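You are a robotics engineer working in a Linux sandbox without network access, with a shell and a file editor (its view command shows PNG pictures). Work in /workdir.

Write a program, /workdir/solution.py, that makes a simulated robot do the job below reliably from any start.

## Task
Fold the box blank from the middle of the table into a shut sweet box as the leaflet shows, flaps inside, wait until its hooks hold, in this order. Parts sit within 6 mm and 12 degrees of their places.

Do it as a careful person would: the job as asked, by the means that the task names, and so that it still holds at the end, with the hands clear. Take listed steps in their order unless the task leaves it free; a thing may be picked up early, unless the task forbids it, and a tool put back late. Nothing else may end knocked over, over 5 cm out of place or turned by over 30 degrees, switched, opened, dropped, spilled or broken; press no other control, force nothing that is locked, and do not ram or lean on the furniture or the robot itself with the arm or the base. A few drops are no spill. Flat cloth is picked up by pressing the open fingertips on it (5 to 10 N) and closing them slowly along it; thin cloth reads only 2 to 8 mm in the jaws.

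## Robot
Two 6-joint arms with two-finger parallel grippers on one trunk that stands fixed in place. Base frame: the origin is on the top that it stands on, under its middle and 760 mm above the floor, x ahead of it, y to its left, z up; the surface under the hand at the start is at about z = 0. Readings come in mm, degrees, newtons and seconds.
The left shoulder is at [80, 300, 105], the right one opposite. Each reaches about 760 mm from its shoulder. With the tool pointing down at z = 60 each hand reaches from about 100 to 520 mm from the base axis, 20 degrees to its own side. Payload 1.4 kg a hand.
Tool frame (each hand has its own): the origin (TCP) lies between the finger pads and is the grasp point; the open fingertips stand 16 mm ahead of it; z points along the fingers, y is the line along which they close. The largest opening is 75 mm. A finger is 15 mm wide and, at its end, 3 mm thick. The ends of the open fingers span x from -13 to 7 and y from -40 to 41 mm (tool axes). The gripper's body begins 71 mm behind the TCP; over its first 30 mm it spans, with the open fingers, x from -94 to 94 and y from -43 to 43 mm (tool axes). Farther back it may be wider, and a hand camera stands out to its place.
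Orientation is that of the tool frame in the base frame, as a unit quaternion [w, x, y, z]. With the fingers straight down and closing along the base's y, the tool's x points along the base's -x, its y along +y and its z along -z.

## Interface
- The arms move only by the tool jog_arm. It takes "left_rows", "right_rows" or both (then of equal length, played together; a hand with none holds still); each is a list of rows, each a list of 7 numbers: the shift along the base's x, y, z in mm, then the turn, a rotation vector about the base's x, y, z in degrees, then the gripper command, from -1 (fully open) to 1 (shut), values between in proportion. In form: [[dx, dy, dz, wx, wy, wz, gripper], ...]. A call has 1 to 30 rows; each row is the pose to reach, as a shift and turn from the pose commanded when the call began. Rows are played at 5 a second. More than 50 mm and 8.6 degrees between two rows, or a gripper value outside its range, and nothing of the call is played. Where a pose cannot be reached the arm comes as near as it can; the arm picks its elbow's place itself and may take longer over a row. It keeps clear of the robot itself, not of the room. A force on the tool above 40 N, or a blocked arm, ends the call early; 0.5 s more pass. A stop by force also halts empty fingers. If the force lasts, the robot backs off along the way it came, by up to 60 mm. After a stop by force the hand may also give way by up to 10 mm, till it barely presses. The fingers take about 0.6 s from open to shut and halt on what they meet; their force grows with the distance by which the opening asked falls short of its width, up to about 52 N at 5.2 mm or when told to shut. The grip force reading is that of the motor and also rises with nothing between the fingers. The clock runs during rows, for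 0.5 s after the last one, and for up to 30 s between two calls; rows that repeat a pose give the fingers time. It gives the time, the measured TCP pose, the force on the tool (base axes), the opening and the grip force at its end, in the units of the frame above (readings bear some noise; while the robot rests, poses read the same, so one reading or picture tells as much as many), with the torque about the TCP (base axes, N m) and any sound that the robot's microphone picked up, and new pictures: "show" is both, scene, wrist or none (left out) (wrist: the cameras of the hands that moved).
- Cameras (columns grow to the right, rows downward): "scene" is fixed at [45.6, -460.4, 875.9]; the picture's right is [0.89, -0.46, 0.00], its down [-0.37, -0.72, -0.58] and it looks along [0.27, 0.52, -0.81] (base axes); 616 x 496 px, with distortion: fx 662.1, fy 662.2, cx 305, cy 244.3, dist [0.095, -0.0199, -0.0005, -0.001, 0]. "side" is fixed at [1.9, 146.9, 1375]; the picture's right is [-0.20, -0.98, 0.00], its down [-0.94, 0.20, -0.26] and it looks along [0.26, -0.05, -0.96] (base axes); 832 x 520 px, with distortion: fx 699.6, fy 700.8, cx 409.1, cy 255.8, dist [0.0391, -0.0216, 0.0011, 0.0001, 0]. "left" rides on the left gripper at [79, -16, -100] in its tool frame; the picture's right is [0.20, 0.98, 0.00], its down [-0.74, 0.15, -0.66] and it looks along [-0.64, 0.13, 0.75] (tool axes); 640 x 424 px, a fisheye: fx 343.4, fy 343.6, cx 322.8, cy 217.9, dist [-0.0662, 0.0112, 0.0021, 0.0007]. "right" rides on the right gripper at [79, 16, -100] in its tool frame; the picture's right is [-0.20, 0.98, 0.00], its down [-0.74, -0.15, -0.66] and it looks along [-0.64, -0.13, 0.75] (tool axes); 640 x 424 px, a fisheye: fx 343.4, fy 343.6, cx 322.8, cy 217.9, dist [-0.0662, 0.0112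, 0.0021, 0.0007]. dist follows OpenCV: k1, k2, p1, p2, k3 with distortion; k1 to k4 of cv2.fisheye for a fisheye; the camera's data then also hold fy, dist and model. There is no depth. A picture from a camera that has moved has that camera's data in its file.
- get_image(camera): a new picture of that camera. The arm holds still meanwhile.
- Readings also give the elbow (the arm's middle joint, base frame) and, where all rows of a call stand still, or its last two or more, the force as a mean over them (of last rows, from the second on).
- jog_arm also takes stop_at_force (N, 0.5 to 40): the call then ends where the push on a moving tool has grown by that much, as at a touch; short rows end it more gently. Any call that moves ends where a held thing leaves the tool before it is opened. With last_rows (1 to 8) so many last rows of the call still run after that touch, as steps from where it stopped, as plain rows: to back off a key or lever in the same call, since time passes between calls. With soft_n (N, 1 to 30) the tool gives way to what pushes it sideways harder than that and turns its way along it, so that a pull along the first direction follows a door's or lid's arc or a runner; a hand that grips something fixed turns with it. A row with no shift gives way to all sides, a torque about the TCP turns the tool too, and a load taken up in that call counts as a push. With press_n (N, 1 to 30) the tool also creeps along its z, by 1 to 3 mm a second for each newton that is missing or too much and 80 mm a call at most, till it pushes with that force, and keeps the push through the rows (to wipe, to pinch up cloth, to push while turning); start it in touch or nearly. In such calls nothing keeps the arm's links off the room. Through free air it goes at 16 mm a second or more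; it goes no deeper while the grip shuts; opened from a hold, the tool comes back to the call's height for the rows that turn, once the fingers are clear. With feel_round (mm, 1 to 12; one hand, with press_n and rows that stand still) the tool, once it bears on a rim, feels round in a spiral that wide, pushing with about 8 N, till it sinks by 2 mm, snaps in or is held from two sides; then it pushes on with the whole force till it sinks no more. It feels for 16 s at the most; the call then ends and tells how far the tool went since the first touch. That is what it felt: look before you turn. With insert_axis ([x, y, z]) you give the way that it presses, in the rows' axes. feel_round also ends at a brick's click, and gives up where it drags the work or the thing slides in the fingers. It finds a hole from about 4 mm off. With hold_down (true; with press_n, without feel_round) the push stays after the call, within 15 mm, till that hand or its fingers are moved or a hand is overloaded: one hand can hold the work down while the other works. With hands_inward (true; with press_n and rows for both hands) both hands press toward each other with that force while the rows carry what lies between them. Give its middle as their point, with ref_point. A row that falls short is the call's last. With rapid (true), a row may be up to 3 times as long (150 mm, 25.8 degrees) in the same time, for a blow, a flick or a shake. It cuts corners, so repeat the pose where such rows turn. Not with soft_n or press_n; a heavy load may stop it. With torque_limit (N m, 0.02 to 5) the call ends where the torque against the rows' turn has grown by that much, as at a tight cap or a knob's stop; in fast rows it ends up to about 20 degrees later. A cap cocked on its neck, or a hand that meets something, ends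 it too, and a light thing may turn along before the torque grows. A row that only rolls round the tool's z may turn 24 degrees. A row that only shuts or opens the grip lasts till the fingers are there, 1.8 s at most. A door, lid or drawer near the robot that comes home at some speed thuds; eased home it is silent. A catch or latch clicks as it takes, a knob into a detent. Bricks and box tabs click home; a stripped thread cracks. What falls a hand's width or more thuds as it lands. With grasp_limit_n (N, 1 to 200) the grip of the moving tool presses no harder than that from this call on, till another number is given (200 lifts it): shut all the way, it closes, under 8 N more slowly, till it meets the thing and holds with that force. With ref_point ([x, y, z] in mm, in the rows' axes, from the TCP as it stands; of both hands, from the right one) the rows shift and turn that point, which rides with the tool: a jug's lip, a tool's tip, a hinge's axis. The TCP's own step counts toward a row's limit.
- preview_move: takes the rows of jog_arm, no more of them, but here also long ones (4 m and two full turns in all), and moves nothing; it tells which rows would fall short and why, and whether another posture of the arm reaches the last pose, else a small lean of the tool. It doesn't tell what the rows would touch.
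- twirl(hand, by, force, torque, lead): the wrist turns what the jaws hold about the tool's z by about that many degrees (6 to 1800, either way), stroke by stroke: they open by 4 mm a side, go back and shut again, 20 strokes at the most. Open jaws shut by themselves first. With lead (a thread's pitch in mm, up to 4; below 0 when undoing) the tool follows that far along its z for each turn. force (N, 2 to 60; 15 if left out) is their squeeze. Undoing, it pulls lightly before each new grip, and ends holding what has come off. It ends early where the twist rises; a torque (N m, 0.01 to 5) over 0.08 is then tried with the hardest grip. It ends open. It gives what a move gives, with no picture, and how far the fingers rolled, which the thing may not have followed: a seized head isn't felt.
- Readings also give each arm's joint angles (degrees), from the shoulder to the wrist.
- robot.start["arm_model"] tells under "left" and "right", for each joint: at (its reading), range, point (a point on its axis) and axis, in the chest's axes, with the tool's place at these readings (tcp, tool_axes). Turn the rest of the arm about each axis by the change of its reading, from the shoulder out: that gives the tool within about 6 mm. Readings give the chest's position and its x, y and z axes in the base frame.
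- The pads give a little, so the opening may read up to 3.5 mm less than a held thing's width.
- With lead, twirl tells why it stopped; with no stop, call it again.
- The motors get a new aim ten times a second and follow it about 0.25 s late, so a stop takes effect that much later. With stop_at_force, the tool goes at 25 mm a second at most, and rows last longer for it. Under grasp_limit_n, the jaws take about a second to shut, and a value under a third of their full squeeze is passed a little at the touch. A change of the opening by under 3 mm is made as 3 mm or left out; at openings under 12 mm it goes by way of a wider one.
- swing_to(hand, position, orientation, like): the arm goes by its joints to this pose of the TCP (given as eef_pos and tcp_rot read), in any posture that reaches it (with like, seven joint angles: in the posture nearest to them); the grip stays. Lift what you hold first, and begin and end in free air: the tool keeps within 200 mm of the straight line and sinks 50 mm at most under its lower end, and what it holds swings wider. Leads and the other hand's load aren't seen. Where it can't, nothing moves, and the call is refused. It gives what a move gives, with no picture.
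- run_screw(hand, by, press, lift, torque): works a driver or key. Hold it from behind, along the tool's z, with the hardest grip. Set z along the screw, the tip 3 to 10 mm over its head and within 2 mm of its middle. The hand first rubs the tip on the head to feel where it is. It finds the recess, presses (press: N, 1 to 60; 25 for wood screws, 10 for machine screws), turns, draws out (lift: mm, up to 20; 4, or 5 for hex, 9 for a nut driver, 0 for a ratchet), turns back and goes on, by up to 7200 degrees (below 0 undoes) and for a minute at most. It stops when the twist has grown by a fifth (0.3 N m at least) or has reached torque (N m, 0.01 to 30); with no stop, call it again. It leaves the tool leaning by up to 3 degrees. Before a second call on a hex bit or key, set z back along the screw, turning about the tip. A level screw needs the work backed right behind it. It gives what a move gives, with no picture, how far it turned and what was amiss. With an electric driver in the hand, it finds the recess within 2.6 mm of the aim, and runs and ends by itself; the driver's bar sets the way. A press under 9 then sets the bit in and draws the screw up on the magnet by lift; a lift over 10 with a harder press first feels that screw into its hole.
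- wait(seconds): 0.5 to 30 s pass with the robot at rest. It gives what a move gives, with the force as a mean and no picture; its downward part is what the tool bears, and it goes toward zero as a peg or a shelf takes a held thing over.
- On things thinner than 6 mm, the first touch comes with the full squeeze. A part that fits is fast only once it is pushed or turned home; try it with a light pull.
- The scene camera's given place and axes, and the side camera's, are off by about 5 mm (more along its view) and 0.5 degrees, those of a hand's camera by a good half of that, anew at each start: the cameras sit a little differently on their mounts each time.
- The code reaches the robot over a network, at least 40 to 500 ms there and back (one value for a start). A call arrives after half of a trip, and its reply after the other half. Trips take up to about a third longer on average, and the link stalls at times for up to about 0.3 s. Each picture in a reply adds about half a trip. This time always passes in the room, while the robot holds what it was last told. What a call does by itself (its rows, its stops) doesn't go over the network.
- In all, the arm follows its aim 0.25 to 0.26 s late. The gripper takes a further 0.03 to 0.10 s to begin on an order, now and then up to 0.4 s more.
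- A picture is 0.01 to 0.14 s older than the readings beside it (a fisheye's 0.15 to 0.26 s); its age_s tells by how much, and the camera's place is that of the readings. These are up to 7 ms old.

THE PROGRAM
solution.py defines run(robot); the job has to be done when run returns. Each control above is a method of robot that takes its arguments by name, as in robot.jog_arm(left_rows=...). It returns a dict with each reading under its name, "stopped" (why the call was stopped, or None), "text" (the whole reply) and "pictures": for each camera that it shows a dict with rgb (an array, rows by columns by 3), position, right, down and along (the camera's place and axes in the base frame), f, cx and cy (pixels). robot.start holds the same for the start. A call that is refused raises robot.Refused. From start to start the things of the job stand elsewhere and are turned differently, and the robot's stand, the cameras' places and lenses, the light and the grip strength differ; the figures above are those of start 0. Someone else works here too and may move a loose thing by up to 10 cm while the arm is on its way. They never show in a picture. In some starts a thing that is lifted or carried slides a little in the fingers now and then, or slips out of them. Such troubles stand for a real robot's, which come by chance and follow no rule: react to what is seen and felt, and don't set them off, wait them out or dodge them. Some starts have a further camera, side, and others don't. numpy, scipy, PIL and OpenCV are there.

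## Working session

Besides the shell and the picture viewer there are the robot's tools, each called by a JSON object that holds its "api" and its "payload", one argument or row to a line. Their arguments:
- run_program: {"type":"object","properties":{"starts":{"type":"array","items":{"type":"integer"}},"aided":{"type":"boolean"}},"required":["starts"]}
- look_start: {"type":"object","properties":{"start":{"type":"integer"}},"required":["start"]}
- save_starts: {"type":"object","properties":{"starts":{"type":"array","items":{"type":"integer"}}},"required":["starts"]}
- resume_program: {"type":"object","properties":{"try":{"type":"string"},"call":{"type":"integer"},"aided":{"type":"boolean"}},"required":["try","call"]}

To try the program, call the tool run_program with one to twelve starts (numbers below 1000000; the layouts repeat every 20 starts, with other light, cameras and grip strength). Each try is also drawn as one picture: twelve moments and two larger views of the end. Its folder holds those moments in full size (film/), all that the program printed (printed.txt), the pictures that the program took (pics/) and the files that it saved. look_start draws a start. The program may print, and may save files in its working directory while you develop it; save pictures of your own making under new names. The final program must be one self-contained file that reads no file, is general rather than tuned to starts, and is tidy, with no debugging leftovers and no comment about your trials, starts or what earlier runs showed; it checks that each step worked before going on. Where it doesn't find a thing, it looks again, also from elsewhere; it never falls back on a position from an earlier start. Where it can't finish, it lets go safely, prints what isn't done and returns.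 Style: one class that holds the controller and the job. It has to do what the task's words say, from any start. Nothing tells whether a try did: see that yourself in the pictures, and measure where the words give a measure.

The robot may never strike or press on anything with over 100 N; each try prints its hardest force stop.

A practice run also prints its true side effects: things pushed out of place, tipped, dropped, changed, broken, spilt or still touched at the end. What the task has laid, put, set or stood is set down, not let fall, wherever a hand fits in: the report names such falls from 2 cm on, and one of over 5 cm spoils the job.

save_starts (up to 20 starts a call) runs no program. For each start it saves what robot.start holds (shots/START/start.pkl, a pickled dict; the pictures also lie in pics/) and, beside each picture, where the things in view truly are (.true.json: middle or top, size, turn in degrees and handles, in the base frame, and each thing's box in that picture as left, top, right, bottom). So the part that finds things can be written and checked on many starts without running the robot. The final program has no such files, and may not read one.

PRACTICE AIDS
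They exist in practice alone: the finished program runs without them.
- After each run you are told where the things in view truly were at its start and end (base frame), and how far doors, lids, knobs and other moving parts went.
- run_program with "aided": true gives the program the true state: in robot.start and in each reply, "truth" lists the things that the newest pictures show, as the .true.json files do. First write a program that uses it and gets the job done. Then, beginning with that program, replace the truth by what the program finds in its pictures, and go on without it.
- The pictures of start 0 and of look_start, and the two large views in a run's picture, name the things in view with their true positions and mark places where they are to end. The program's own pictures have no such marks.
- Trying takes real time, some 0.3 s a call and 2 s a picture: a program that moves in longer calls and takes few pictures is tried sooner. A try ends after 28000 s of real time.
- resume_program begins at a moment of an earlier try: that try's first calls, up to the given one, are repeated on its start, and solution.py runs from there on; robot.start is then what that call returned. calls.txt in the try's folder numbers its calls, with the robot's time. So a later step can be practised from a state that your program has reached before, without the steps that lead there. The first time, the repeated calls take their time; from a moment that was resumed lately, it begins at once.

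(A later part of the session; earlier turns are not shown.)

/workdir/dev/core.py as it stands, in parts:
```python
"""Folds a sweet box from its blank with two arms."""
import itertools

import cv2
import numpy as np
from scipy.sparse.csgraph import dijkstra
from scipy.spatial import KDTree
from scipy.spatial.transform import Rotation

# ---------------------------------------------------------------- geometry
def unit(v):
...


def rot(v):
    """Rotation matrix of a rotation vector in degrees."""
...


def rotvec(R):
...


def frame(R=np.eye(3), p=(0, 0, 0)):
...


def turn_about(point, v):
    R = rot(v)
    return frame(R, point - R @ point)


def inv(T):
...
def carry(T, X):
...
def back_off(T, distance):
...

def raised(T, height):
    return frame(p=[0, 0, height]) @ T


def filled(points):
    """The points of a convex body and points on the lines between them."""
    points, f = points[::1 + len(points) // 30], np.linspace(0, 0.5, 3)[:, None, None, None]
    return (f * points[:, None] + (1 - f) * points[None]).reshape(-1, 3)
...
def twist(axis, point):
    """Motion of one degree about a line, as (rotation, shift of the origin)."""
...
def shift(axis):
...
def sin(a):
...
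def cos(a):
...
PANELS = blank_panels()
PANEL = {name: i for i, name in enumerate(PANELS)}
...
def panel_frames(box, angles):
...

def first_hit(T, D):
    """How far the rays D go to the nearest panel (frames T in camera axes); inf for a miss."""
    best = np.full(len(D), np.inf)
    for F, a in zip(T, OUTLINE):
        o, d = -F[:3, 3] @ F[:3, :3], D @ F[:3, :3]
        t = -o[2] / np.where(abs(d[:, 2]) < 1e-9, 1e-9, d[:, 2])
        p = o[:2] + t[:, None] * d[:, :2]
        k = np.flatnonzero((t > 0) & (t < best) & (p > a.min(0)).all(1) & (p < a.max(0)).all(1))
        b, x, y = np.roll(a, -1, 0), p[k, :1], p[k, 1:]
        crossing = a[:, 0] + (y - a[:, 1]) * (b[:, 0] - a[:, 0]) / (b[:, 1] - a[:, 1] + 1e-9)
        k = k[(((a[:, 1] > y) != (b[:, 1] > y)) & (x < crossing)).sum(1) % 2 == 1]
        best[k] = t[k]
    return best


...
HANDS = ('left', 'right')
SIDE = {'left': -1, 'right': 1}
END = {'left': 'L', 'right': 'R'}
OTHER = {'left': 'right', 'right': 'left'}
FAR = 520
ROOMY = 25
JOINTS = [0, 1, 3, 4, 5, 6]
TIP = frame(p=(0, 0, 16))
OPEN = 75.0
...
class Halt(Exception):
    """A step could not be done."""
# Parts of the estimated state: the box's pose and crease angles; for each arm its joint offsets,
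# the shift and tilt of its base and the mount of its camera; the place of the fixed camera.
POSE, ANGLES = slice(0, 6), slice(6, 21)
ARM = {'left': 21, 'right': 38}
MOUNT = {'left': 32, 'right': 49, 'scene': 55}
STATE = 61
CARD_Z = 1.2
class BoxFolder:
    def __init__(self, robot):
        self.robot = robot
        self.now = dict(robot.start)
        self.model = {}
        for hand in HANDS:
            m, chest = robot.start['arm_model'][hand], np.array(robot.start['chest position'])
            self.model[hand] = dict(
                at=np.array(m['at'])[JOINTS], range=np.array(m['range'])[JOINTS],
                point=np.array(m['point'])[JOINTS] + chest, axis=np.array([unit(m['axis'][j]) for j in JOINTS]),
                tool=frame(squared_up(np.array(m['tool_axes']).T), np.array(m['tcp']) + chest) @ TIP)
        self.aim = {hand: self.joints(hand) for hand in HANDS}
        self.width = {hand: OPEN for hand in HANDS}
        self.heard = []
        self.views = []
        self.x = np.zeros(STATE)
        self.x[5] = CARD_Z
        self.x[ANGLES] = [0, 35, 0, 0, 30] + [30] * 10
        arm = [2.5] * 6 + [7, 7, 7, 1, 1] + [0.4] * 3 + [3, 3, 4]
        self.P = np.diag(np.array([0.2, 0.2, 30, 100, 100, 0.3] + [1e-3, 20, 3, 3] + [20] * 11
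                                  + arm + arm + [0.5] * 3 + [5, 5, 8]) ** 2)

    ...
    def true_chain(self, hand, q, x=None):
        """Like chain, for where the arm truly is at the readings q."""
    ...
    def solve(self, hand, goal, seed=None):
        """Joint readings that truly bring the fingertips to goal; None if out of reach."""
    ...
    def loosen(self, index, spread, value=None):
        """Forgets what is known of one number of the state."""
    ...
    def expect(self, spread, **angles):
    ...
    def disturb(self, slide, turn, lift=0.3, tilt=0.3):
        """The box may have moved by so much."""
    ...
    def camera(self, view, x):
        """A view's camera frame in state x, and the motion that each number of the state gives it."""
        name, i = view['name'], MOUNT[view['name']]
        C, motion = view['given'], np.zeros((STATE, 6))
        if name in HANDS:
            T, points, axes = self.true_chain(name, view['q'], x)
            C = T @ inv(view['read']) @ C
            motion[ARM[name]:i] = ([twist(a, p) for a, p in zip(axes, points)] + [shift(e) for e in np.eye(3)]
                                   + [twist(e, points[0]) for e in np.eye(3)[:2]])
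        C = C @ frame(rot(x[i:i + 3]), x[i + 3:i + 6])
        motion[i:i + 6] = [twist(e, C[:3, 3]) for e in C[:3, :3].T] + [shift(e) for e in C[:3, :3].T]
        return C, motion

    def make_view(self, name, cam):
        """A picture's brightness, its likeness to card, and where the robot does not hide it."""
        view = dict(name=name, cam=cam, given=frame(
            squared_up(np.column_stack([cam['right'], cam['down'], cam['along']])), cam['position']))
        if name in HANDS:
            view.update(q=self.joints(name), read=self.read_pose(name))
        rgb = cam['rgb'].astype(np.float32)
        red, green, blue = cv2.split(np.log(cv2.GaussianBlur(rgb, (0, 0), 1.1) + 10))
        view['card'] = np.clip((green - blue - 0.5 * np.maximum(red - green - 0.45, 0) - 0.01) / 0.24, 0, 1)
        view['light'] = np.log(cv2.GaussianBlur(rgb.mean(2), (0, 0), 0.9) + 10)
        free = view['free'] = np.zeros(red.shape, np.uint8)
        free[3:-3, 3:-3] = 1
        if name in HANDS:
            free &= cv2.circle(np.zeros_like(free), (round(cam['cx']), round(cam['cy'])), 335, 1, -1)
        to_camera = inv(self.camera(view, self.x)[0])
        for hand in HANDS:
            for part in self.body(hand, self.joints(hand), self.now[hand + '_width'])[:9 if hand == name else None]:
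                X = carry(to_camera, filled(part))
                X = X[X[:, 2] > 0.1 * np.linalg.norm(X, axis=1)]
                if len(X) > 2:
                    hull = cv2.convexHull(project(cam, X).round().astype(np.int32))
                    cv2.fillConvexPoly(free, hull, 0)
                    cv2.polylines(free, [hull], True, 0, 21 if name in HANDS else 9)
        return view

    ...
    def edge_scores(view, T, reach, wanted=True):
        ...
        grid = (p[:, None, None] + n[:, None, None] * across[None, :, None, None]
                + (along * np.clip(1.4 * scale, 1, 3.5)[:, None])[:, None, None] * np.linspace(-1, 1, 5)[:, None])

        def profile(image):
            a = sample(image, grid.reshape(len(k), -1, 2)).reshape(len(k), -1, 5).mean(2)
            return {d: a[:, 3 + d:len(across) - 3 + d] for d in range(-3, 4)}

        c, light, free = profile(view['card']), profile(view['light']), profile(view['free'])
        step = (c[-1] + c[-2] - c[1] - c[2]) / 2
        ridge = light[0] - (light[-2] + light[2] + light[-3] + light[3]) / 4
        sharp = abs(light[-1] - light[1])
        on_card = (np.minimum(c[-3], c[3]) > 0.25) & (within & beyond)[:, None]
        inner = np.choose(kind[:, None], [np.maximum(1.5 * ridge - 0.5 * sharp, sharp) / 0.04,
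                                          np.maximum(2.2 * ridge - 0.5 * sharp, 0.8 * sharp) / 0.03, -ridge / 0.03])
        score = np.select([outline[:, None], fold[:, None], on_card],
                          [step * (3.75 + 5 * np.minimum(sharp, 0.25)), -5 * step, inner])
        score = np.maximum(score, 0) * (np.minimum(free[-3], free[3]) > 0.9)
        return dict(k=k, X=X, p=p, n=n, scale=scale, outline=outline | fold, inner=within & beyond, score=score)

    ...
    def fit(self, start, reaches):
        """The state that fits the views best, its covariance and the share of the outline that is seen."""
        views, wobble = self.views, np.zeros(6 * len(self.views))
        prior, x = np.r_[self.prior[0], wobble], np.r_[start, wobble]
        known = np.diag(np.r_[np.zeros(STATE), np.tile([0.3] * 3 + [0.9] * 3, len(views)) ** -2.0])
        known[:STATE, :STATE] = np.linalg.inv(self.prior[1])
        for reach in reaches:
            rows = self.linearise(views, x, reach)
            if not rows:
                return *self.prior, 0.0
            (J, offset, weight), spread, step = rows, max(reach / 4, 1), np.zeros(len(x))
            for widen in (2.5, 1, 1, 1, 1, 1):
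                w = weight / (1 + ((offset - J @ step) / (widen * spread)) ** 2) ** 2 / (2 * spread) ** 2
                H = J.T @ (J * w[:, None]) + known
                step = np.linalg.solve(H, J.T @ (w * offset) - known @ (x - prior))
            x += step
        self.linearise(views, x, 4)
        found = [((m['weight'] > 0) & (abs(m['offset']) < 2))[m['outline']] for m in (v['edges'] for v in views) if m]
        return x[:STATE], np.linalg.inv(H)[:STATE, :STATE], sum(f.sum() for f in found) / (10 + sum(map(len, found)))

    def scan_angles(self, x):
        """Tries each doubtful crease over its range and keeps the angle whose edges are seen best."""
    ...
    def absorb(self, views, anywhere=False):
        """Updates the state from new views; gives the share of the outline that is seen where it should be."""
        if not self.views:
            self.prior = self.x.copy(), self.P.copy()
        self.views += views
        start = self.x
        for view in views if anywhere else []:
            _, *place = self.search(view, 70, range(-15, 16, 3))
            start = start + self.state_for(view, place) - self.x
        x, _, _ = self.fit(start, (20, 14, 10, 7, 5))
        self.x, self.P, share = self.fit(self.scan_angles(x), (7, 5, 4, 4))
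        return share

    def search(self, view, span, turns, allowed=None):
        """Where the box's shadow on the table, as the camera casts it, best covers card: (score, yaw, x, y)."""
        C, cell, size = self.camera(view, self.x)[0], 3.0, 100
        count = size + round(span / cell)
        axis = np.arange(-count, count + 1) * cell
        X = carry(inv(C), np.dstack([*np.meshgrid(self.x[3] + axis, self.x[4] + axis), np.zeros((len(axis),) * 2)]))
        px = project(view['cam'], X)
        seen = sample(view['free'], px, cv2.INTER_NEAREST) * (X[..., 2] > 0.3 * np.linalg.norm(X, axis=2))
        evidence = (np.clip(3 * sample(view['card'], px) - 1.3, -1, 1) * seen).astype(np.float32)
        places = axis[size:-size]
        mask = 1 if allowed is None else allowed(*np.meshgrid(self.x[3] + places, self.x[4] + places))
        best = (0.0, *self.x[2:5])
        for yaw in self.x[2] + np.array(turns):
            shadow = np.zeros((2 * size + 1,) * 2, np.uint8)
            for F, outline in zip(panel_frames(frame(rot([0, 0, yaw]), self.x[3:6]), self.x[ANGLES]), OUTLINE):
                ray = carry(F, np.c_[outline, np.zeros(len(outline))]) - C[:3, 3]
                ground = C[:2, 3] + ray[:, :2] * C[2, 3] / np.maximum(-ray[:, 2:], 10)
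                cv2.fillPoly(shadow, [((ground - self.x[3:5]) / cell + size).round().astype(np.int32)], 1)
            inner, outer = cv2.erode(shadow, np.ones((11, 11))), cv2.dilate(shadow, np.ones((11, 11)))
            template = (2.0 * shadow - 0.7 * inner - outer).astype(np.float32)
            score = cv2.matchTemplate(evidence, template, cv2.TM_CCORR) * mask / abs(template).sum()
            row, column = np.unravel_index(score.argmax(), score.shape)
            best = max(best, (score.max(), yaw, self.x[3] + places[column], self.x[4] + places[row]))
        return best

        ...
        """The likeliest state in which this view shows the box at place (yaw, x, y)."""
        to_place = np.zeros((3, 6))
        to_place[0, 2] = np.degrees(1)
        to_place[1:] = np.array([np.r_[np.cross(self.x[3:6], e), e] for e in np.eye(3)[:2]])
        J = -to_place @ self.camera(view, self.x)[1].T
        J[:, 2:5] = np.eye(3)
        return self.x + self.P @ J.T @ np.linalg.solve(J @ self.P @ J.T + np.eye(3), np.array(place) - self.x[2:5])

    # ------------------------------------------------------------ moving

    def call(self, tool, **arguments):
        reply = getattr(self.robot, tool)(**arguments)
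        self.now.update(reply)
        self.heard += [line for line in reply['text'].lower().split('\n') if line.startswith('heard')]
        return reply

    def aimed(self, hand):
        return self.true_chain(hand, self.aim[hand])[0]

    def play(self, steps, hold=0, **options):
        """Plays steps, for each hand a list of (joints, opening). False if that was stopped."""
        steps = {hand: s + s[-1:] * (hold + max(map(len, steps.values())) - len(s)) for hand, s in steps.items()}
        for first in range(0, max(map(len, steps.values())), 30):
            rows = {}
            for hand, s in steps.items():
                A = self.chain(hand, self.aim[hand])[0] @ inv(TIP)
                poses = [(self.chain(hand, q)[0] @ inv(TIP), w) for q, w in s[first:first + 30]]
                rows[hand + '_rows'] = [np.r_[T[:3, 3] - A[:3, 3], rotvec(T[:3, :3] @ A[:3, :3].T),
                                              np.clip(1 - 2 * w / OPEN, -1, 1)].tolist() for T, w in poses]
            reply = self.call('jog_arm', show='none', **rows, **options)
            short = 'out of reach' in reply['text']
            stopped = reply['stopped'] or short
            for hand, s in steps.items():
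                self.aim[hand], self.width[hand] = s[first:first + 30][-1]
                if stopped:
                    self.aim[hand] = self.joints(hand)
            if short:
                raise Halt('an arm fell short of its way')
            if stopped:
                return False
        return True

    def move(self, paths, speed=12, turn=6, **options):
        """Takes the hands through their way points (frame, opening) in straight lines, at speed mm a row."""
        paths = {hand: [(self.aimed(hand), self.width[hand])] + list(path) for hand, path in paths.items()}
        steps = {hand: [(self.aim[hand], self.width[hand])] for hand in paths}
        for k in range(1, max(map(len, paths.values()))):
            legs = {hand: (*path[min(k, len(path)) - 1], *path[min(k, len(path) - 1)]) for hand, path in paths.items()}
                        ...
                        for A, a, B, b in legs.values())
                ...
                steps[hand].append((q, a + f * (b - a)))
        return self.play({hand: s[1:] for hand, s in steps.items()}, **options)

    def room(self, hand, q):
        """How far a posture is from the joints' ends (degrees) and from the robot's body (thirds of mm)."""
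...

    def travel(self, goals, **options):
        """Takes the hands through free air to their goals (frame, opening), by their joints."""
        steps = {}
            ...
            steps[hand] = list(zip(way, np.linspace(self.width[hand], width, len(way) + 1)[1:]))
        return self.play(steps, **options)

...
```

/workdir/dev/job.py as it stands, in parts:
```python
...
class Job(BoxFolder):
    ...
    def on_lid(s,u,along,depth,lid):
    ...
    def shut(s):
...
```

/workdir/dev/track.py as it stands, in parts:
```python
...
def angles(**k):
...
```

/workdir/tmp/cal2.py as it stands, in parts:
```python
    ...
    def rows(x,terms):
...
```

```bash
cd /workdir; cp dev/core.py dev/core_v1.py; python - <<'E'
s=open('dev/core.py').read()
def rep(a,b,n=1):
    global s
    assert s.count(a)>=1,a
    s=s.replace(a,b)
rep('''"""Folds a sweet box from its blank with two arms."""
import itertools
''','''"""Folds a sweet box from its blank with two arms.

A jointed model of the blank is fitted to the edges in the hand cameras' pictures, together with the
errors of both arms. Every fold is planned on that model and measured afterwards. When a step fails,
the robot lets go, finds the box again and goes on from the first step whose result is missing.
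"""
import contextlib
import itertools
''')
rep('''def turn_about(point, v):''','''def tool_frame(tip, z, x):
    """The frame at tip whose fingers point along z and whose camera side faces about x."""
    z, y = unit(z), unit(np.cross(z, x))
    return frame(np.column_stack([np.cross(y, z), y, z]), tip)


def turn_about(point, v):''')
rep('''def raised(T, height):
    return frame(p=[0, 0, height]) @ T
''','''def raised(T, height):
    return frame(p=[0, 0, height]) @ T


def on_table(yaw, x, y):
    return frame(rot([0, 0, yaw]), [x, y, 0])
''')
rep('''def first_hit(T, D):''','''def on_lid(u, along, depth, lid):
    """Box axes of a point so far along the lid from its hinge and so deep under it."""
    return np.array([u, 54 - along * sin(lid) - depth * cos(lid), 51.5 + along * cos(lid) - depth * sin(lid)])


def first_hit(T, D):''')
rep('''FAR = 520
ROOMY = 25
''','''HOME = np.array([-90.0, 270, -15])  # yaw, x and y at which both hands reach all creases
FAR = 520  # the leaflet and the finished boxes stand beyond this x
ROOMY = 25
''')
rep('''the shift and tilt of its base and the mount of its camera; the place of the fixed camera.''','''the shift and tilt of its base and the mount of its camera.''')
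rep("MOUNT = {'left': 32, 'right': 49, 'scene': 55}\nSTATE = 61","MOUNT = {'left': 32, 'right': 49}\nSTATE = 55")
rep('''        self.heard = []
        self.views = []
        self.x = np.zeros(STATE)
        self.x[5] = CARD_Z
''','''        self.done = 0
        self.views = []
        self.prior = None
        self.x = np.zeros(STATE)
        self.x[3:6] = 310, 0, CARD_Z
''')
rep('''        self.P = np.diag(np.array([0.2, 0.2, 30, 100, 100, 0.3] + [1e-3, 20, 3, 3] + [20] * 11
                                  + arm + arm + [0.5] * 3 + [5, 5, 8]) ** 2)''','''        self.P = np.diag(np.array([0.2, 0.2, 5, 12, 12, 0.3, 1e-3] + [20] * 14 + arm + arm) ** 2)''')
rep('''        name, i = view['name'], MOUNT[view['name']]
        C, motion = view['given'], np.zeros((STATE, 6))
        if name in HANDS:
            T, points, axes = self.true_chain(name, view['q'], x)
            C = T @ inv(view['read']) @ C
            motion[ARM[name]:i] = ([twist(a, p) for a, p in zip(axes, points)] + [shift(e) for e in np.eye(3)]
                                   + [twist(e, points[0]) for e in np.eye(3)[:2]])
        C = C @ frame(rot(x[i:i + 3]), x[i + 3:i + 6])
        motion[i:i + 6] = [twist(e, C[:3, 3]) for e in C[:3, :3].T] + [shift(e) for e in C[:3, :3].T]
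        return C, motion
''','''        name, C, motion = view['name'], view['given'], np.zeros((STATE, 6))
        if name in HANDS:
            (T, points, axes), i = self.true_chain(name, view['q'], x), MOUNT[name]
            C = T @ inv(view['read']) @ C @ frame(rot(x[i:i + 3]), x[i + 3:i + 6])
            motion[ARM[name]:i + 6] = ([twist(a, p) for a, p in zip(axes, points)] + [shift(e) for e in np.eye(3)]
                                       + [twist(e, points[0]) for e in np.eye(3)[:2]]
                                       + [twist(e, C[:3, 3]) for e in C[:3, :3].T] + [shift(e) for e in C[:3, :3].T])
        return C, motion
''')
rep('''"""A picture's brightness, its likeness''','''"""A picture's colours and brightness, its likeness''')
rep('''        view['card'] = np.clip((green - blue - 0.5 * np.maximum(red - green - 0.45, 0) - 0.01) / 0.24, 0, 1)
''','''        view['card'] = np.clip(((red + green) / 2 - blue) / 0.28, 0, 1)
        view['colours'] = cv2.split(cv2.GaussianBlur(rgb, (0, 0), 0.8))
''')
rep('''        step = (c[-1] + c[-2] - c[1] - c[2]) / 2
''','''        colours = [profile(colour) for colour in view['colours']]
        jump = np.sqrt(sum((a[-1] - a[1]) ** 2 for a in colours))
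        jump /= np.maximum(cv2.dilate(jump, np.ones((1, 5))), sum(a[-3] + a[3] for a in colours) / 75 + 1.2)
        step = 5 * jump * np.clip((c[-2] + c[-3] - c[2] - c[3]) / 2, -0.7, 0.7)
''')
rep('''        score = np.select([outline[:, None], fold[:, None], on_card],
                          [step * (3.75 + 5 * np.minimum(sharp, 0.25)), -5 * step, inner])
''','''        score = np.select([outline[:, None], fold[:, None], on_card], [step, -step, inner])
''')
rep('''"""The state that fits the views best, its covariance and the share of the outline that is seen."""''','''"""The state that fits the views best, and its covariance."""''')
rep("return *self.prior, 0.0","return self.prior")
rep('''        found = [((m['weight'] > 0) & (abs(m['offset']) < 2))[m['outline']] for m in (v['edges'] for v in views) if m]
        return x[:STATE], np.linalg.inv(H)[:STATE, :STATE], sum(f.sum() for f in found) / (10 + sum(map(len, found)))
''','''        return x[:STATE], np.linalg.inv(H)[:STATE, :STATE]
''')
rep('''        x, _, _ = self.fit(start, (20, 14, 10, 7, 5))
        self.x, self.P, share = self.fit(self.scan_angles(x), (7, 5, 4, 4))
        return share
''','''        x, _ = self.fit(start, (20, 14, 10, 7, 5))
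        self.x, self.P = self.fit(self.scan_angles(x), (7, 5, 4, 4))
        found = [((m['weight'] > 0) & (abs(m['offset']) < 2))[m['outline']] for m in (v['edges'] for v in views) if m]
        return sum(f.sum() for f in found) / (10 + sum(map(len, found)))
''')
rep("def search(self, view, span, turns, allowed=None):","def search(self, view, span, turns):")
rep('''        places = axis[size:-size]
        mask = 1 if allowed is None else allowed(*np.meshgrid(self.x[3] + places, self.x[4] + places))
        best = (0.0, *self.x[2:5])
''','''        places, best = axis[size:-size], (0.0, *self.x[2:5])
''')
rep("cv2.TM_CCORR) * mask / abs(template).sum()","cv2.TM_CCORR)")
rep('''    # ------------------------------------------------------------ moving

    def call(self, tool, **arguments):
        reply = getattr(self.robot, tool)(**arguments)
        self.now.update(reply)
        self.heard += [line for line in reply['text'].lower().split('\\n') if line.startswith('heard')]
        return reply
''','''    def new_views(self, cameras):
        self.call('wait', seconds=0.5)
        return [self.make_view(name, self.call('get_image', camera=name)['pictures'][name]) for name in cameras]

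    def look(self, *hands, anywhere=False):
        """Measures the box with the hands' cameras; halts if it is not about where it should be."""
        before = self.x.copy(), self.P.copy(), []
        if self.absorb(self.new_views(hands), anywhere) < 0.3:
            self.x, self.P, self.views = before
            raise Halt('the box is not seen where it should be')

    def confirm(self, **least):
        for name, angle in least.items():
            if self.angle(name) < angle:
                raise Halt(f'the crease "{name}" is seen at {self.angle(name):.0f} degrees only')

    # ------------------------------------------------------------ moving

    def call(self, tool, **arguments):
        try:
            reply = getattr(self.robot, tool)(**arguments)
        except self.robot.Refused as refusal:
            raise Halt(f'a call was refused: {refusal}') from refusal
        self.now.update(reply)
        return reply
''')
rep('''    def play(self, steps, hold=0, **options):
        """Plays steps, for each hand a list of (joints, opening). False if that was stopped."""''','''    def play(self, steps, hold=0):
        """Plays steps, for each hand a list of (joints, opening), and stays for hold more rows."""''')
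rep('''            reply = self.call('jog_arm', show='none', **rows, **options)
            short = 'out of reach' in reply['text']
            stopped = reply['stopped'] or short
''','''            reply = self.call('jog_arm', show='none', **rows)
            stopped = reply['stopped'] or 'out of reach' in reply['text'] and 'an arm fell short of its way'
''')
rep('''            if short:
                raise Halt('an arm fell short of its way')
            if stopped:
                return False
        return True

    def move(self, paths, speed=12, turn=6, **options):''','''            if stopped:
                raise Halt(stopped)

    def move(self, paths, speed=12, turn=6, hold=0):''')
rep("        return self.play({hand: s[1:] for hand, s in steps.items()}, **options)","        self.play({hand: s[1:] for hand, s in steps.items()}, hold)")
rep("def travel(self, goals, **options):","def travel(self, goals):")
i=s.index("        return self.play(steps, **options)")
s=s[:i]+"        self.play(steps)\n"
open('dev/part1.py','w').write(s)
E
cat > dev/part2.py <<'E'

    # ------------------------------------------------------------ places at the box

    @property
    def level(self):
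        return on_table(*self.x[2:5])

    def at(self, hand, tip, z, x):
        """A fingertip frame from box axes, in which +u is the hand's own end."""
        mirror = np.array([SIDE[hand], 1, 1])
        return self.level @ tool_frame(mirror * tip, mirror * z, mirror * x)

    def leaning(self, hand, tip, heading, lean):
        """Fingers that point down, leaning toward the lid (heading 0) or toward the other end (90)."""
        ahead, up = np.array([-sin(heading), cos(heading), 0]), np.array([0, 0, 1])
        return self.at(hand, tip, sin(lean) * ahead - cos(lean) * up, -cos(lean) * ahead - sin(lean) * up)

    def gripping(self, grip, **angles):
        """Where a grip (a panel and the fingertip frame on the flat blank) is, with creases at these angles."""
        A = [angles.get(name, self.angle(name)) for name in PANELS]
        return panel_frames(raised(self.level, CARD_Z), A)[PANEL[grip[0]]] @ grip[1]

    @staticmethod
    def flap_grip(hand, flap, u, v, lean):
        """A grip from the hand's own end on a flap there; lean turns the fingers toward the lid's edge."""
        s = SIDE[hand]
        return flap + END[hand], tool_frame([s * u, v, 0], [-s * cos(lean), sin(lean), 0], [0, -1, 0])

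    @staticmethod
    def front_grip(hand, u=35, lean=45, camera=1):
        """A grip on the front wall, with the camera toward the hand's own end (1) or the other (-1)."""
        s = SIDE[hand]
        return 'front', tool_frame([s * u, -80, 0], [-s * sin(lean), cos(lean), 0], [s * camera, 0, 0])

    @staticmethod
    def viewpoint(target, heading, lean, distance):
        """The fingertip frame at which a hand's camera looks at target."""
        R = rot([0, 0, heading])
        T = tool_frame([0, 0, 0], R @ [sin(lean), 0, -cos(lean)], R @ [-cos(lean), 0, -sin(lean)])
        return frame(p=target - carry(T, [79, 0, -116] + distance * unit([-0.55, 0, 0.83]))) @ T

    def reaches(self, hand, *poses):
        return all(self.room(hand, self.solve(hand, T)) > 3 for T in poses)

    # ------------------------------------------------------------ handling

    def take(self, grips, lift=0, width=28, up=35):
        """Pinches panels after a close look; lift raises them by some degrees, so that a finger fits below."""
        def poses():
            return {hand: self.gripping(g, **{g[0]: self.angle(g[0]) + lift}) for hand, g in grips.items()}

        self.travel({hand: (raised(back_off(T, 45 if up else 60), up), OPEN) for hand, T in poses().items()})
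        self.look(*grips)
        self.move({hand: [(back_off(T, 35), width), (T, width)] for hand, T in poses().items()}, speed=14)
        self.move({hand: [(T, 0)] for hand, T in poses().items()}, hold=2)
        self.expect(2, **{name: self.angle(name) + lift for name, _ in grips.values()})

    def swing(self, grips, down=0, **to):
        """Turns creases to these angles with the pinching hands, which press the box down by so many mm."""
        start = {name: self.angle(name) for name in to}
        count = 1 + int(max(abs(to[name] - start[name]) for name in to) / 12)
        way = [{name: start[name] + f * (to[name] - start[name]) for name in to} for f in np.linspace(0, 1, count + 1)]
        self.move({hand: [(raised(self.gripping(grip, **angles), -down), 0) for angles in way[1:]]
                   for hand, grip in grips.items()}, turn=7)
        self.expect(2, **to)

    def let_go(self, *hands, back=45, up=35):
        paths = {}
        for hand in hands:
            T, width = self.aimed(hand), max(self.width[hand], 24)
            paths[hand] = [(T, width)] * 3 + [(back_off(T, back), width), (raised(back_off(T, back), up), OPEN)]
        self.move(paths, speed=18)
        self.disturb(2, 1.5, 1, 1)

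    def park(self, hand):
        self.travel({hand: (tool_frame([280, -250 * SIDE[hand], 150], [0.2, 0, -1], [-1, 0, 0]), OPEN)})

    def withdraw(self):
        """Lets go of whatever is held, as far as the arms allow, and parks both hands."""
        for hand in HANDS:
            with contextlib.suppress(Halt):
                self.move({hand: [(self.aimed(hand), max(self.width[hand], 24))]}, hold=3)
                self.let_go(hand)
        for hand in HANDS:
            with contextlib.suppress(Halt):
                self.park(hand)

    # ------------------------------------------------------------ finding and placing the box

    def overlook(self, heading, lean, distance):
        middle = carry(self.level, [0, 60, 0] if self.angle('back') < 45 else [0, 0, 70])
        self.travel({hand: (self.viewpoint(middle - [0, 60 * SIDE[hand], 0], SIDE[hand] * heading, lean, distance),
                            OPEN) for hand in HANDS})

    def survey(self, anywhere=False):
        self.overlook(40, 10, 310)
        self.look(*HANDS, anywhere=anywhere)
        self.overlook(85, 5, 280)
        self.look(*HANDS)

    def find(self, camera):
        """Searches one camera's picture for the box, then measures its place and creases from near."""
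        untouched = self.prior is None
        if camera in HANDS:
            self.overlook(40, 10, 330)
        view, found = self.new_views([camera])[0], []
        span, turns = (220, range(-180, 180, 6)) if untouched else (150, range(-120, 121, 6))
        for back, lid in [(0, 0)] if untouched else [(0, 0), (90, 0), (90, 45), (90, 85)]:
            self.expect(3, back=back, lid=lid)
            found.append((*self.search(view, span, turns), back, lid))
        score, *place, back, lid = max(found)
        if score < 300:
            raise Halt(f'the {camera} camera does not show the box')
        self.disturb(0, 0)
        for index, spread, value in zip((2, 3, 4), (5, 12, 12), place):
            self.loosen(index, spread, value)
        self.expect(20, **{name: self.angle(name) for name in list(PANELS)[1:]})
        self.expect(12 if back else 3, back=back, lid=lid)
        self.survey(anywhere=True)

    def way_home(self):
        """Motions that carry the box home, turning it before it comes near the trunk; none if it is there."""
        turn = (HOME[0] - self.x[2] + 180) % 360 - 180
        if abs(turn) < 4 and np.linalg.norm(HOME[1:] - self.x[3:5]) < 12:
            return []
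        start, end = carry(self.level, [0, 68, 0]), carry(on_table(*HOME), [0, 68, 0])
        return [frame(p=(end - start) * [f ** (1 + abs(turn) / 50), f, 0]) @ turn_about(start, [0, 0, turn * f])
                for f in np.linspace(0, 1, 2 + int(max(abs(turn) / 6, np.linalg.norm(end - start) / 15)))]

    def carry_along(self, way):
        """Carries the box by its front wall as far along the way as one hand gets with one grip."""
        rest, start, choices = self.angle('front'), self.level, []
        lift, held = (0, rest) if rest > 75 else (8, 68)
        for hand, style in itertools.product(HANDS, ((45, 1), (25, 1), (0, 1), (0, -1))):
            grip = self.front_grip(hand, 0, *style)
            low = self.gripping(grip, front=rest + lift)
            poses = low, raised(back_off(low, 45), 35), raised(self.gripping(grip, front=held), 3)
            rooms = list(itertools.takewhile(lambda room: room > 5, (
                min(self.room(hand, self.solve(hand, M @ T)) for T in poses) for M in way)))
            choices.append((len(rooms), min(rooms, default=0), hand, style))
        count, _, hand, style = max(choices)
        if count < 2:
            raise Halt('no hand reaches the front wall')
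        grips = {hand: self.front_grip(hand, 0, *style)}
        self.park(OTHER[hand])
        self.take(grips, lift, 24)
        self.swing(grips, front=held)
        T, mend = self.aimed(hand), start @ inv(self.level)
        self.move({hand: [(raised(M @ frame(rot(f * rotvec(mend[:3, :3])), f * mend[:3, 3]) @ T, 3), 0)
                          for M, f in zip(way, np.linspace(0, 1, count))]}, speed=25, turn=8)
        end = way[count - 1] @ start
        self.x[2:5] = rotvec(end[:3, :3])[2], *end[:2, 3]
        self.swing(grips, front=rest)
        self.let_go(hand)
        self.disturb(5, 3)
        self.expect(4, front=rest)
        self.look(hand)

    def bring_home(self):
        for leg in range(4):
            way = self.way_home()
            if not way or self.angle('lid') > 20:
                return self.survey() if leg else None
            self.carry_along(way)

    # ------------------------------------------------------------ the tray

    def raise_walls(self):
        """Folds up the end walls, the front and the back, and hooks the first tab while the back is held."""
        left = {'left': self.flap_grip('left', 'end', 116, -22, 38)}
        right = {'right': self.flap_grip('right', 'end', 116, 0, 0)}
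        self.take(left | right, 11)
        self.swing(left | right, endL=91, endR=91)
        self.swing(right, endR=52)
        self.let_go('right')
        self.expect(6, endR=45)
        right = {'right': self.front_grip('right')}
        self.take(right, 8, 24)
        self.confirm(endL=80)
        self.swing(right, front=91)
        self.swing(right, front=55)
        self.let_go('right')
        self.expect(6, front=53, endR=40, fhookR=3)
        self.raise_back()
        self.hook('left', 'bhookL')
        self.let_go('right', back=35, up=20)
        self.expect(4, back=90, lid=-5)
        self.look(*HANDS)
        self.confirm(back=80)

    def raise_back(self):
        """Lifts the lid by its side flap while the left hand pins the floor and holds its end wall up."""
        def pin(u, z):
            return self.leaning('left', [u, -15, z], 0, 30) @ frame(rot([3, 0, 0])), 62

        right = {'right': self.flap_grip('right', 'side', 107, 150, 18)}
        self.take(right, max(11, 40 - self.angle('sideR')))
        self.move({'left': [(self.aimed('left'), 12)]}, hold=1)
        self.move({'left': [pin(62, 22), pin(61, 2)]}, speed=6)
        self.swing(right, back=45, sideR=35)
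        # Halfway up, the wrist needs another hold; the flap rests in the barely open jaws meanwhile.
        right = {'right': self.flap_grip('right', 'side', 107, 150, -20)}
        self.move({'right': [(self.aimed('right'), 4)]}, hold=1)
        self.move({'right': [(self.gripping(right['right']), 4)]}, turn=7)
        self.move({'right': [(self.aimed('right'), 0)]}, hold=2)
        self.swing(right, back=96, sideR=22, lid=-12)
        # Drawn forward and down, the back wall bears on the end wall's edge and the floor on the table.
        self.move({'right': [(frame(p=self.level[:3, :3] @ [0, -7, -6]) @ self.aimed('right'), 0)]})
        self.expect(2, back=90, endL=88)
        self.expect(6, lid=-6, sideR=22, endR=38, bhookR=2, bhookL=self.angle('bhookL') - 5)
        self.move({'left': [pin(63, 20), (self.leaning('left', [75, -15, 70], 0, 45), 62)]})
        self.disturb(4, 2, 1, 1)

    def hook(self, hand, tab):
        """Pinches a hook tab and its end wall together until the ear holds in its slit."""
        v, z, lean = (29, 27, 53) if tab.startswith('b') else (-25, 30, 30)

        def over(u, back=0):
            return self.leaning(hand, [u, v - back, z + max(2 * back - 40, 0)], 0, lean)

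        def out():
            return [(over(97, 20), 70), (over(100, 42), 70)] if lean > 45 else [(back_off(over(98), 60), 70)]

        self.travel({hand: out()[-1]})
        self.look(hand)
        for _ in range(3):
            self.move({hand: out()[-2::-1] + [(over(97), 70)]}, speed=10)
            self.move({hand: [(over(89.7), 0)]}, speed=6, hold=6)
            self.move({hand: [(over(93), 60)] + out()})
            self.disturb(2, 1, 1, 1)
            self.expect(15, **{tab: 88})
            self.look(hand)
            if self.angle(tab) > 72:
                return self.expect(1, **{tab: 89, 'end' + END[hand]: 90})
        raise Halt(f'the hook "{tab}" does not take')

    def straddle(self, hand, first, second, z):
        """Open fingers from the hand's own end with their tips at two points (u, v); and their opening."""
        first, second = np.r_[first, z], np.r_[second, z]
        out = np.cross(unit(first - second), [0, 0, 1])
        T = self.at(hand, (first + second) / 2, -sin(52) * out - [0, 0, cos(52)], out)
        return T @ frame(p=[3, 0, 0]), np.linalg.norm(first - second)

    def wipe_front_tab(self, hand):
        """One finger stands the end wall up and keeps it there while the other wipes the tab over it."""
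        end, tab = 'end' + END[hand], 'fhook' + END[hand]
        if self.angle(end) < 80:
            self.move({hand: [self.straddle(hand, [137, -4], [152, -68], 21)]})
            self.move({hand: [self.straddle(hand, [91 + 49 * cos(a), -4], [106 + 49 * cos(a), -68], 49 * sin(a) - 14)
                              for a in (45, 60, 75, 90)]}, speed=6)
        else:
            self.move({hand: [self.straddle(hand, [u, -4], [u + 14, -68], 35) for u in (120, 93)]})
        self.move({hand: [self.straddle(hand, [90, -6], second, 34)
                          for second in ([102, -55], [99, -45], [95, -36], [91, -30], [87, -27])]}, speed=4, hold=2)
        self.move({hand: [self.straddle(hand, [100, -6], [100, -27], 34),
                          self.straddle(hand, [140, -6], [150, -45], 60)]}, speed=10)
        self.disturb(2, 1, 1, 1)
        self.expect(3, **{end: 88})
        self.expect(15, **{tab: 58})

    def wipe_back_tab(self, hand):
        tab = 'bhook' + END[hand]

        def finger(angle, off=0, z=14):
            tip = [90.3 + 25 * cos(angle) + off * sin(angle), 61 - 25 * sin(angle) + off * cos(angle), z]
            return self.at(hand, tip, [-cos(30), 0, -sin(30)], [0, -1, 0])

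        self.travel({hand: (raised(back_off(finger(self.angle(tab), 10), 45), 20), 0)})
        self.look(hand)
        rest = self.angle(tab)
        self.move({hand: [(back_off(finger(rest, 10), back), 0) for back in (18, 0)]})
        self.move({hand: [(finger(a), 0) for a in np.linspace(rest, 90, 6)] + [(finger(90, -2, 17), 0)]}, speed=5, hold=2)
        self.move({hand: [(finger(90, 10), 0), (raised(back_off(finger(90, 10), 40), 20), 0)]}, speed=10)
        self.disturb(2, 1, 1, 1)
        self.expect(15, **{tab: 58})

    def hook_end(self, hand, *tabs):
        """Hooks tabs at one end while the other hand holds the front wall upright."""
        holder = {OTHER[hand]: self.front_grip(OTHER[hand])}
        self.travel({hand: self.straddle(hand, [145, -4], [160, -68], 70)})
        self.take(holder, 8 if self.angle('front') < 75 else 0, 24)
        self.swing(holder, front=90.5)
        self.disturb(2, 1, 1, 1)
        self.expect(8, **{tabs[0]: self.angle(tabs[0])})
        self.look(hand)
        self.confirm(front=80)
        for tab in tabs:
            if self.angle(tab) < 40:
                (self.wipe_front_tab if tab.startswith('f') else self.wipe_back_tab)(hand)
            self.hook(hand, tab)
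        self.let_go(OTHER[hand])

    def hook_left_end(self):
        self.hook_end('left', 'fhookL')

    def hook_right_end(self):
        self.hook_end('right', 'fhookR', 'bhookR')

    # ------------------------------------------------------------ the lid

    def fold_corner_tabs(self):
        grips = {hand: ('corner' + END[hand], tool_frame([s * 111, 225, 0], [-s * sin(12), -cos(12), 0], [s, 0, 0]))
                 for hand, s in SIDE.items()}
        self.take(grips, width=30, up=0)
        self.swing(grips, cornerL=115, cornerR=40)
        self.swing(grips, cornerL=60, cornerR=115)
        self.swing(grips, cornerR=60)
        self.let_go(*HANDS, up=10)
        self.expect(3, lid=self.angle('lid'), tuck=self.angle('tuck'))
        self.expect(12, cornerL=55, cornerR=55)
        self.look(*HANDS)
        self.confirm(cornerL=48, cornerR=48)

    def fold_tuck_flap(self):
        grip = 'tuck', tool_frame([42, 224, 0], [-sin(55), -cos(55), 0], [cos(55), -sin(55), 0])
        self.travel({'left': (self.viewpoint(carry(self.level, [-20, 40, 120]), -70, 50, 290), OPEN)})
        self.take({'right': grip}, width=26, up=0)
        farthest = max((a for a in range(88, 105, 2) if self.reaches('right', raised(self.gripping(grip, tuck=a), -5))),
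                       default=88)
        self.swing({'right': grip}, down=5, tuck=farthest)
        self.swing({'right': grip}, down=1, tuck=56)
        self.let_go('right', up=10)
        self.expect(4, lid=self.angle('lid'))
        self.expect(8, tuck=46, sideL=22, sideR=22, cornerL=58, cornerR=58)
        self.look(*HANDS)
        self.confirm(tuck=37)

    def fold_side_flaps(self):
        """Squeezes both side flaps in and draws the lid forward by them, till the end walls keep them in."""
        def finger(hand, u, along, depth, heading, lid, down=0):
            T = self.leaning(hand, on_lid(u, along, depth, lid) - [0, 0, down], heading, 60 + max(lid, 0) / 7)
            return T @ frame(p=[0, -14 * SIDE[hand], 0]), 28

        def on_flap(hand, angle=None, out=0):
            a = self.angle('side' + END[hand]) if angle is None else angle
            return finger(hand, 90 + 37 * cos(a) + out, 72 - a / 20, 37 * sin(a) - 17, 12, self.angle('lid'))

        self.travel({hand: on_flap(hand, out=30) for hand in HANDS})
        self.look(*HANDS)
        lid = self.angle('lid')
        self.move({hand: [on_flap(hand, out=8)] for hand in HANDS})
        self.move({hand: [on_flap(hand, a) for a in np.linspace(self.angle('side' + END[hand]), 85, 5)]
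                   + [finger(hand, 86, 67, 20, 22, lid)] for hand in HANDS}, speed=4, hold=1)
        self.expect(3, sideL=90, sideR=90, cornerL=90, cornerR=90)
        self.move({hand: [finger(hand, 86, 67, 20, 28, a, min(3, (a - lid) / 4)) for a in np.linspace(lid, 56, 7)[1:]]
                   for hand in HANDS}, speed=5)
        self.move({hand: [finger(hand, 98, 67, 20, 28, 56, 3), finger(hand, 135, 80, 20, 40, 40)]
                   for hand in HANDS}, speed=8)
        self.disturb(3, 2)
        self.expect(10, lid=47, tuck=45, sideL=88, sideR=88)
        self.look(*HANDS)
        self.confirm(lid=28, sideL=78, sideR=78)

    def shut_lid(self):
        """Pushes the tuck flap in behind the front wall against the left hand, then presses the lid home."""
        def backstop(v, z):
            return self.leaning('left', [25, v, z], 96, 15), 0

        def pusher(v, z, lean=52):
            return self.leaning('right', [0, v, z], 55, lean), 0

        lid, tuck = self.angle('lid'), self.angle('tuck')
        arc = [on_lid(0, 106 + 18 * cos(tuck), 18 * sin(tuck), a)[1:] for a in np.linspace(lid, max(lid, 64), 3)]
        self.travel({'left': backstop(92, 70)})
        self.move({'left': [backstop(88, 8), backstop(72, 8)]})
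        self.travel({'right': pusher(*arc[0] + [-14, 22])})
        self.move({'right': [pusher(*point + [-2, 5]) for point in arc]}, speed=6)
        self.move({'right': [pusher(-58, 77), pusher(-50, 74), pusher(-40, 73)],
                   'left': [backstop(66, 8), backstop(63, 8), backstop(58, 8)]}, speed=4, hold=1)
        self.move({'right': [pusher(-42, 57)]}, speed=4, hold=1)
        self.expect(6, lid=80, tuck=95)
        self.move({'right': [pusher(-62, 58), pusher(-75, 70)], 'left': [backstop(70, 8), backstop(85, 12)]}, speed=8)
        self.move({'right': [pusher(-70, 105)], 'left': [backstop(92, 70)]})
        self.move({'right': [pusher(-38, 100, 45), pusher(-42, 75, 45)]})
        self.move({'right': [pusher(-42, 52, 45)]}, speed=5, hold=3)
        self.move({'right': [pusher(-42, 70, 45), pusher(-60, 120, 45)]})
        self.disturb(4, 2)
        self.expect(10, lid=88, sideL=88, sideR=88)
        self.expect(15, tuck=88)
        self.call('wait', seconds=3)
        self.survey()
        self.confirm(lid=84, tuck=75, sideL=78, sideR=78)

    # ------------------------------------------------------------ the job

    def run(self):
        """Does the steps in their order. Each comes with the least angles that it leaves behind."""
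        steps = [(self.raise_walls, 'raise the walls', dict(back=75, endL=75, bhookL=72)),
                 (self.hook_left_end, 'hook the left end', dict(front=75, fhookL=72)),
                 (self.hook_right_end, 'hook the right end', dict(endR=75, fhookR=72, bhookR=72)),
                 (self.fold_corner_tabs, 'fold the corner tabs', {}),
                 (self.fold_tuck_flap, 'fold the tuck flap', {}),
                 (self.fold_side_flaps, 'fold the side flaps', dict(lid=25, sideL=75, sideR=75)),
                 (self.shut_lid, 'shut the lid', {})]
        for camera in ('scene', 'scene', 'right', 'scene', 'left', 'scene', 'right', 'scene', 'left', 'scene'):
            try:
                self.find(camera)
                self.done = next((i for i, (_, _, least) in enumerate(steps[:self.done])
                                  if any(self.angle(name) < a for name, a in least.items())), self.done)
                self.expect(1, **{name: 90 for _, _, least in steps[:min(self.done, 3)] for name in least})
                self.bring_home()
                for step, _, _ in steps[self.done:]:
                    step()
                    self.done += 1
                break
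            except Halt as trouble:
                print(f'Could not {steps[self.done][1]}: {trouble}.')
                self.withdraw()
        if self.done < len(steps):
            print('Not done:', ', '.join(name for _, name, _ in steps[self.done:]) + '.')
        else:
            print('The box is folded and shut.')


def run(robot):
    BoxFolder(robot).run()
E
cat dev/part1.py dev/part2.py > dev/sol.py; rm dev/part1.py dev/part2.py; python -c "
import sys; sys.path.insert(0,'dev'); import sol"; wc dev/sol.py
```

```text
 1122  6954 56698 dev/sol.py
```

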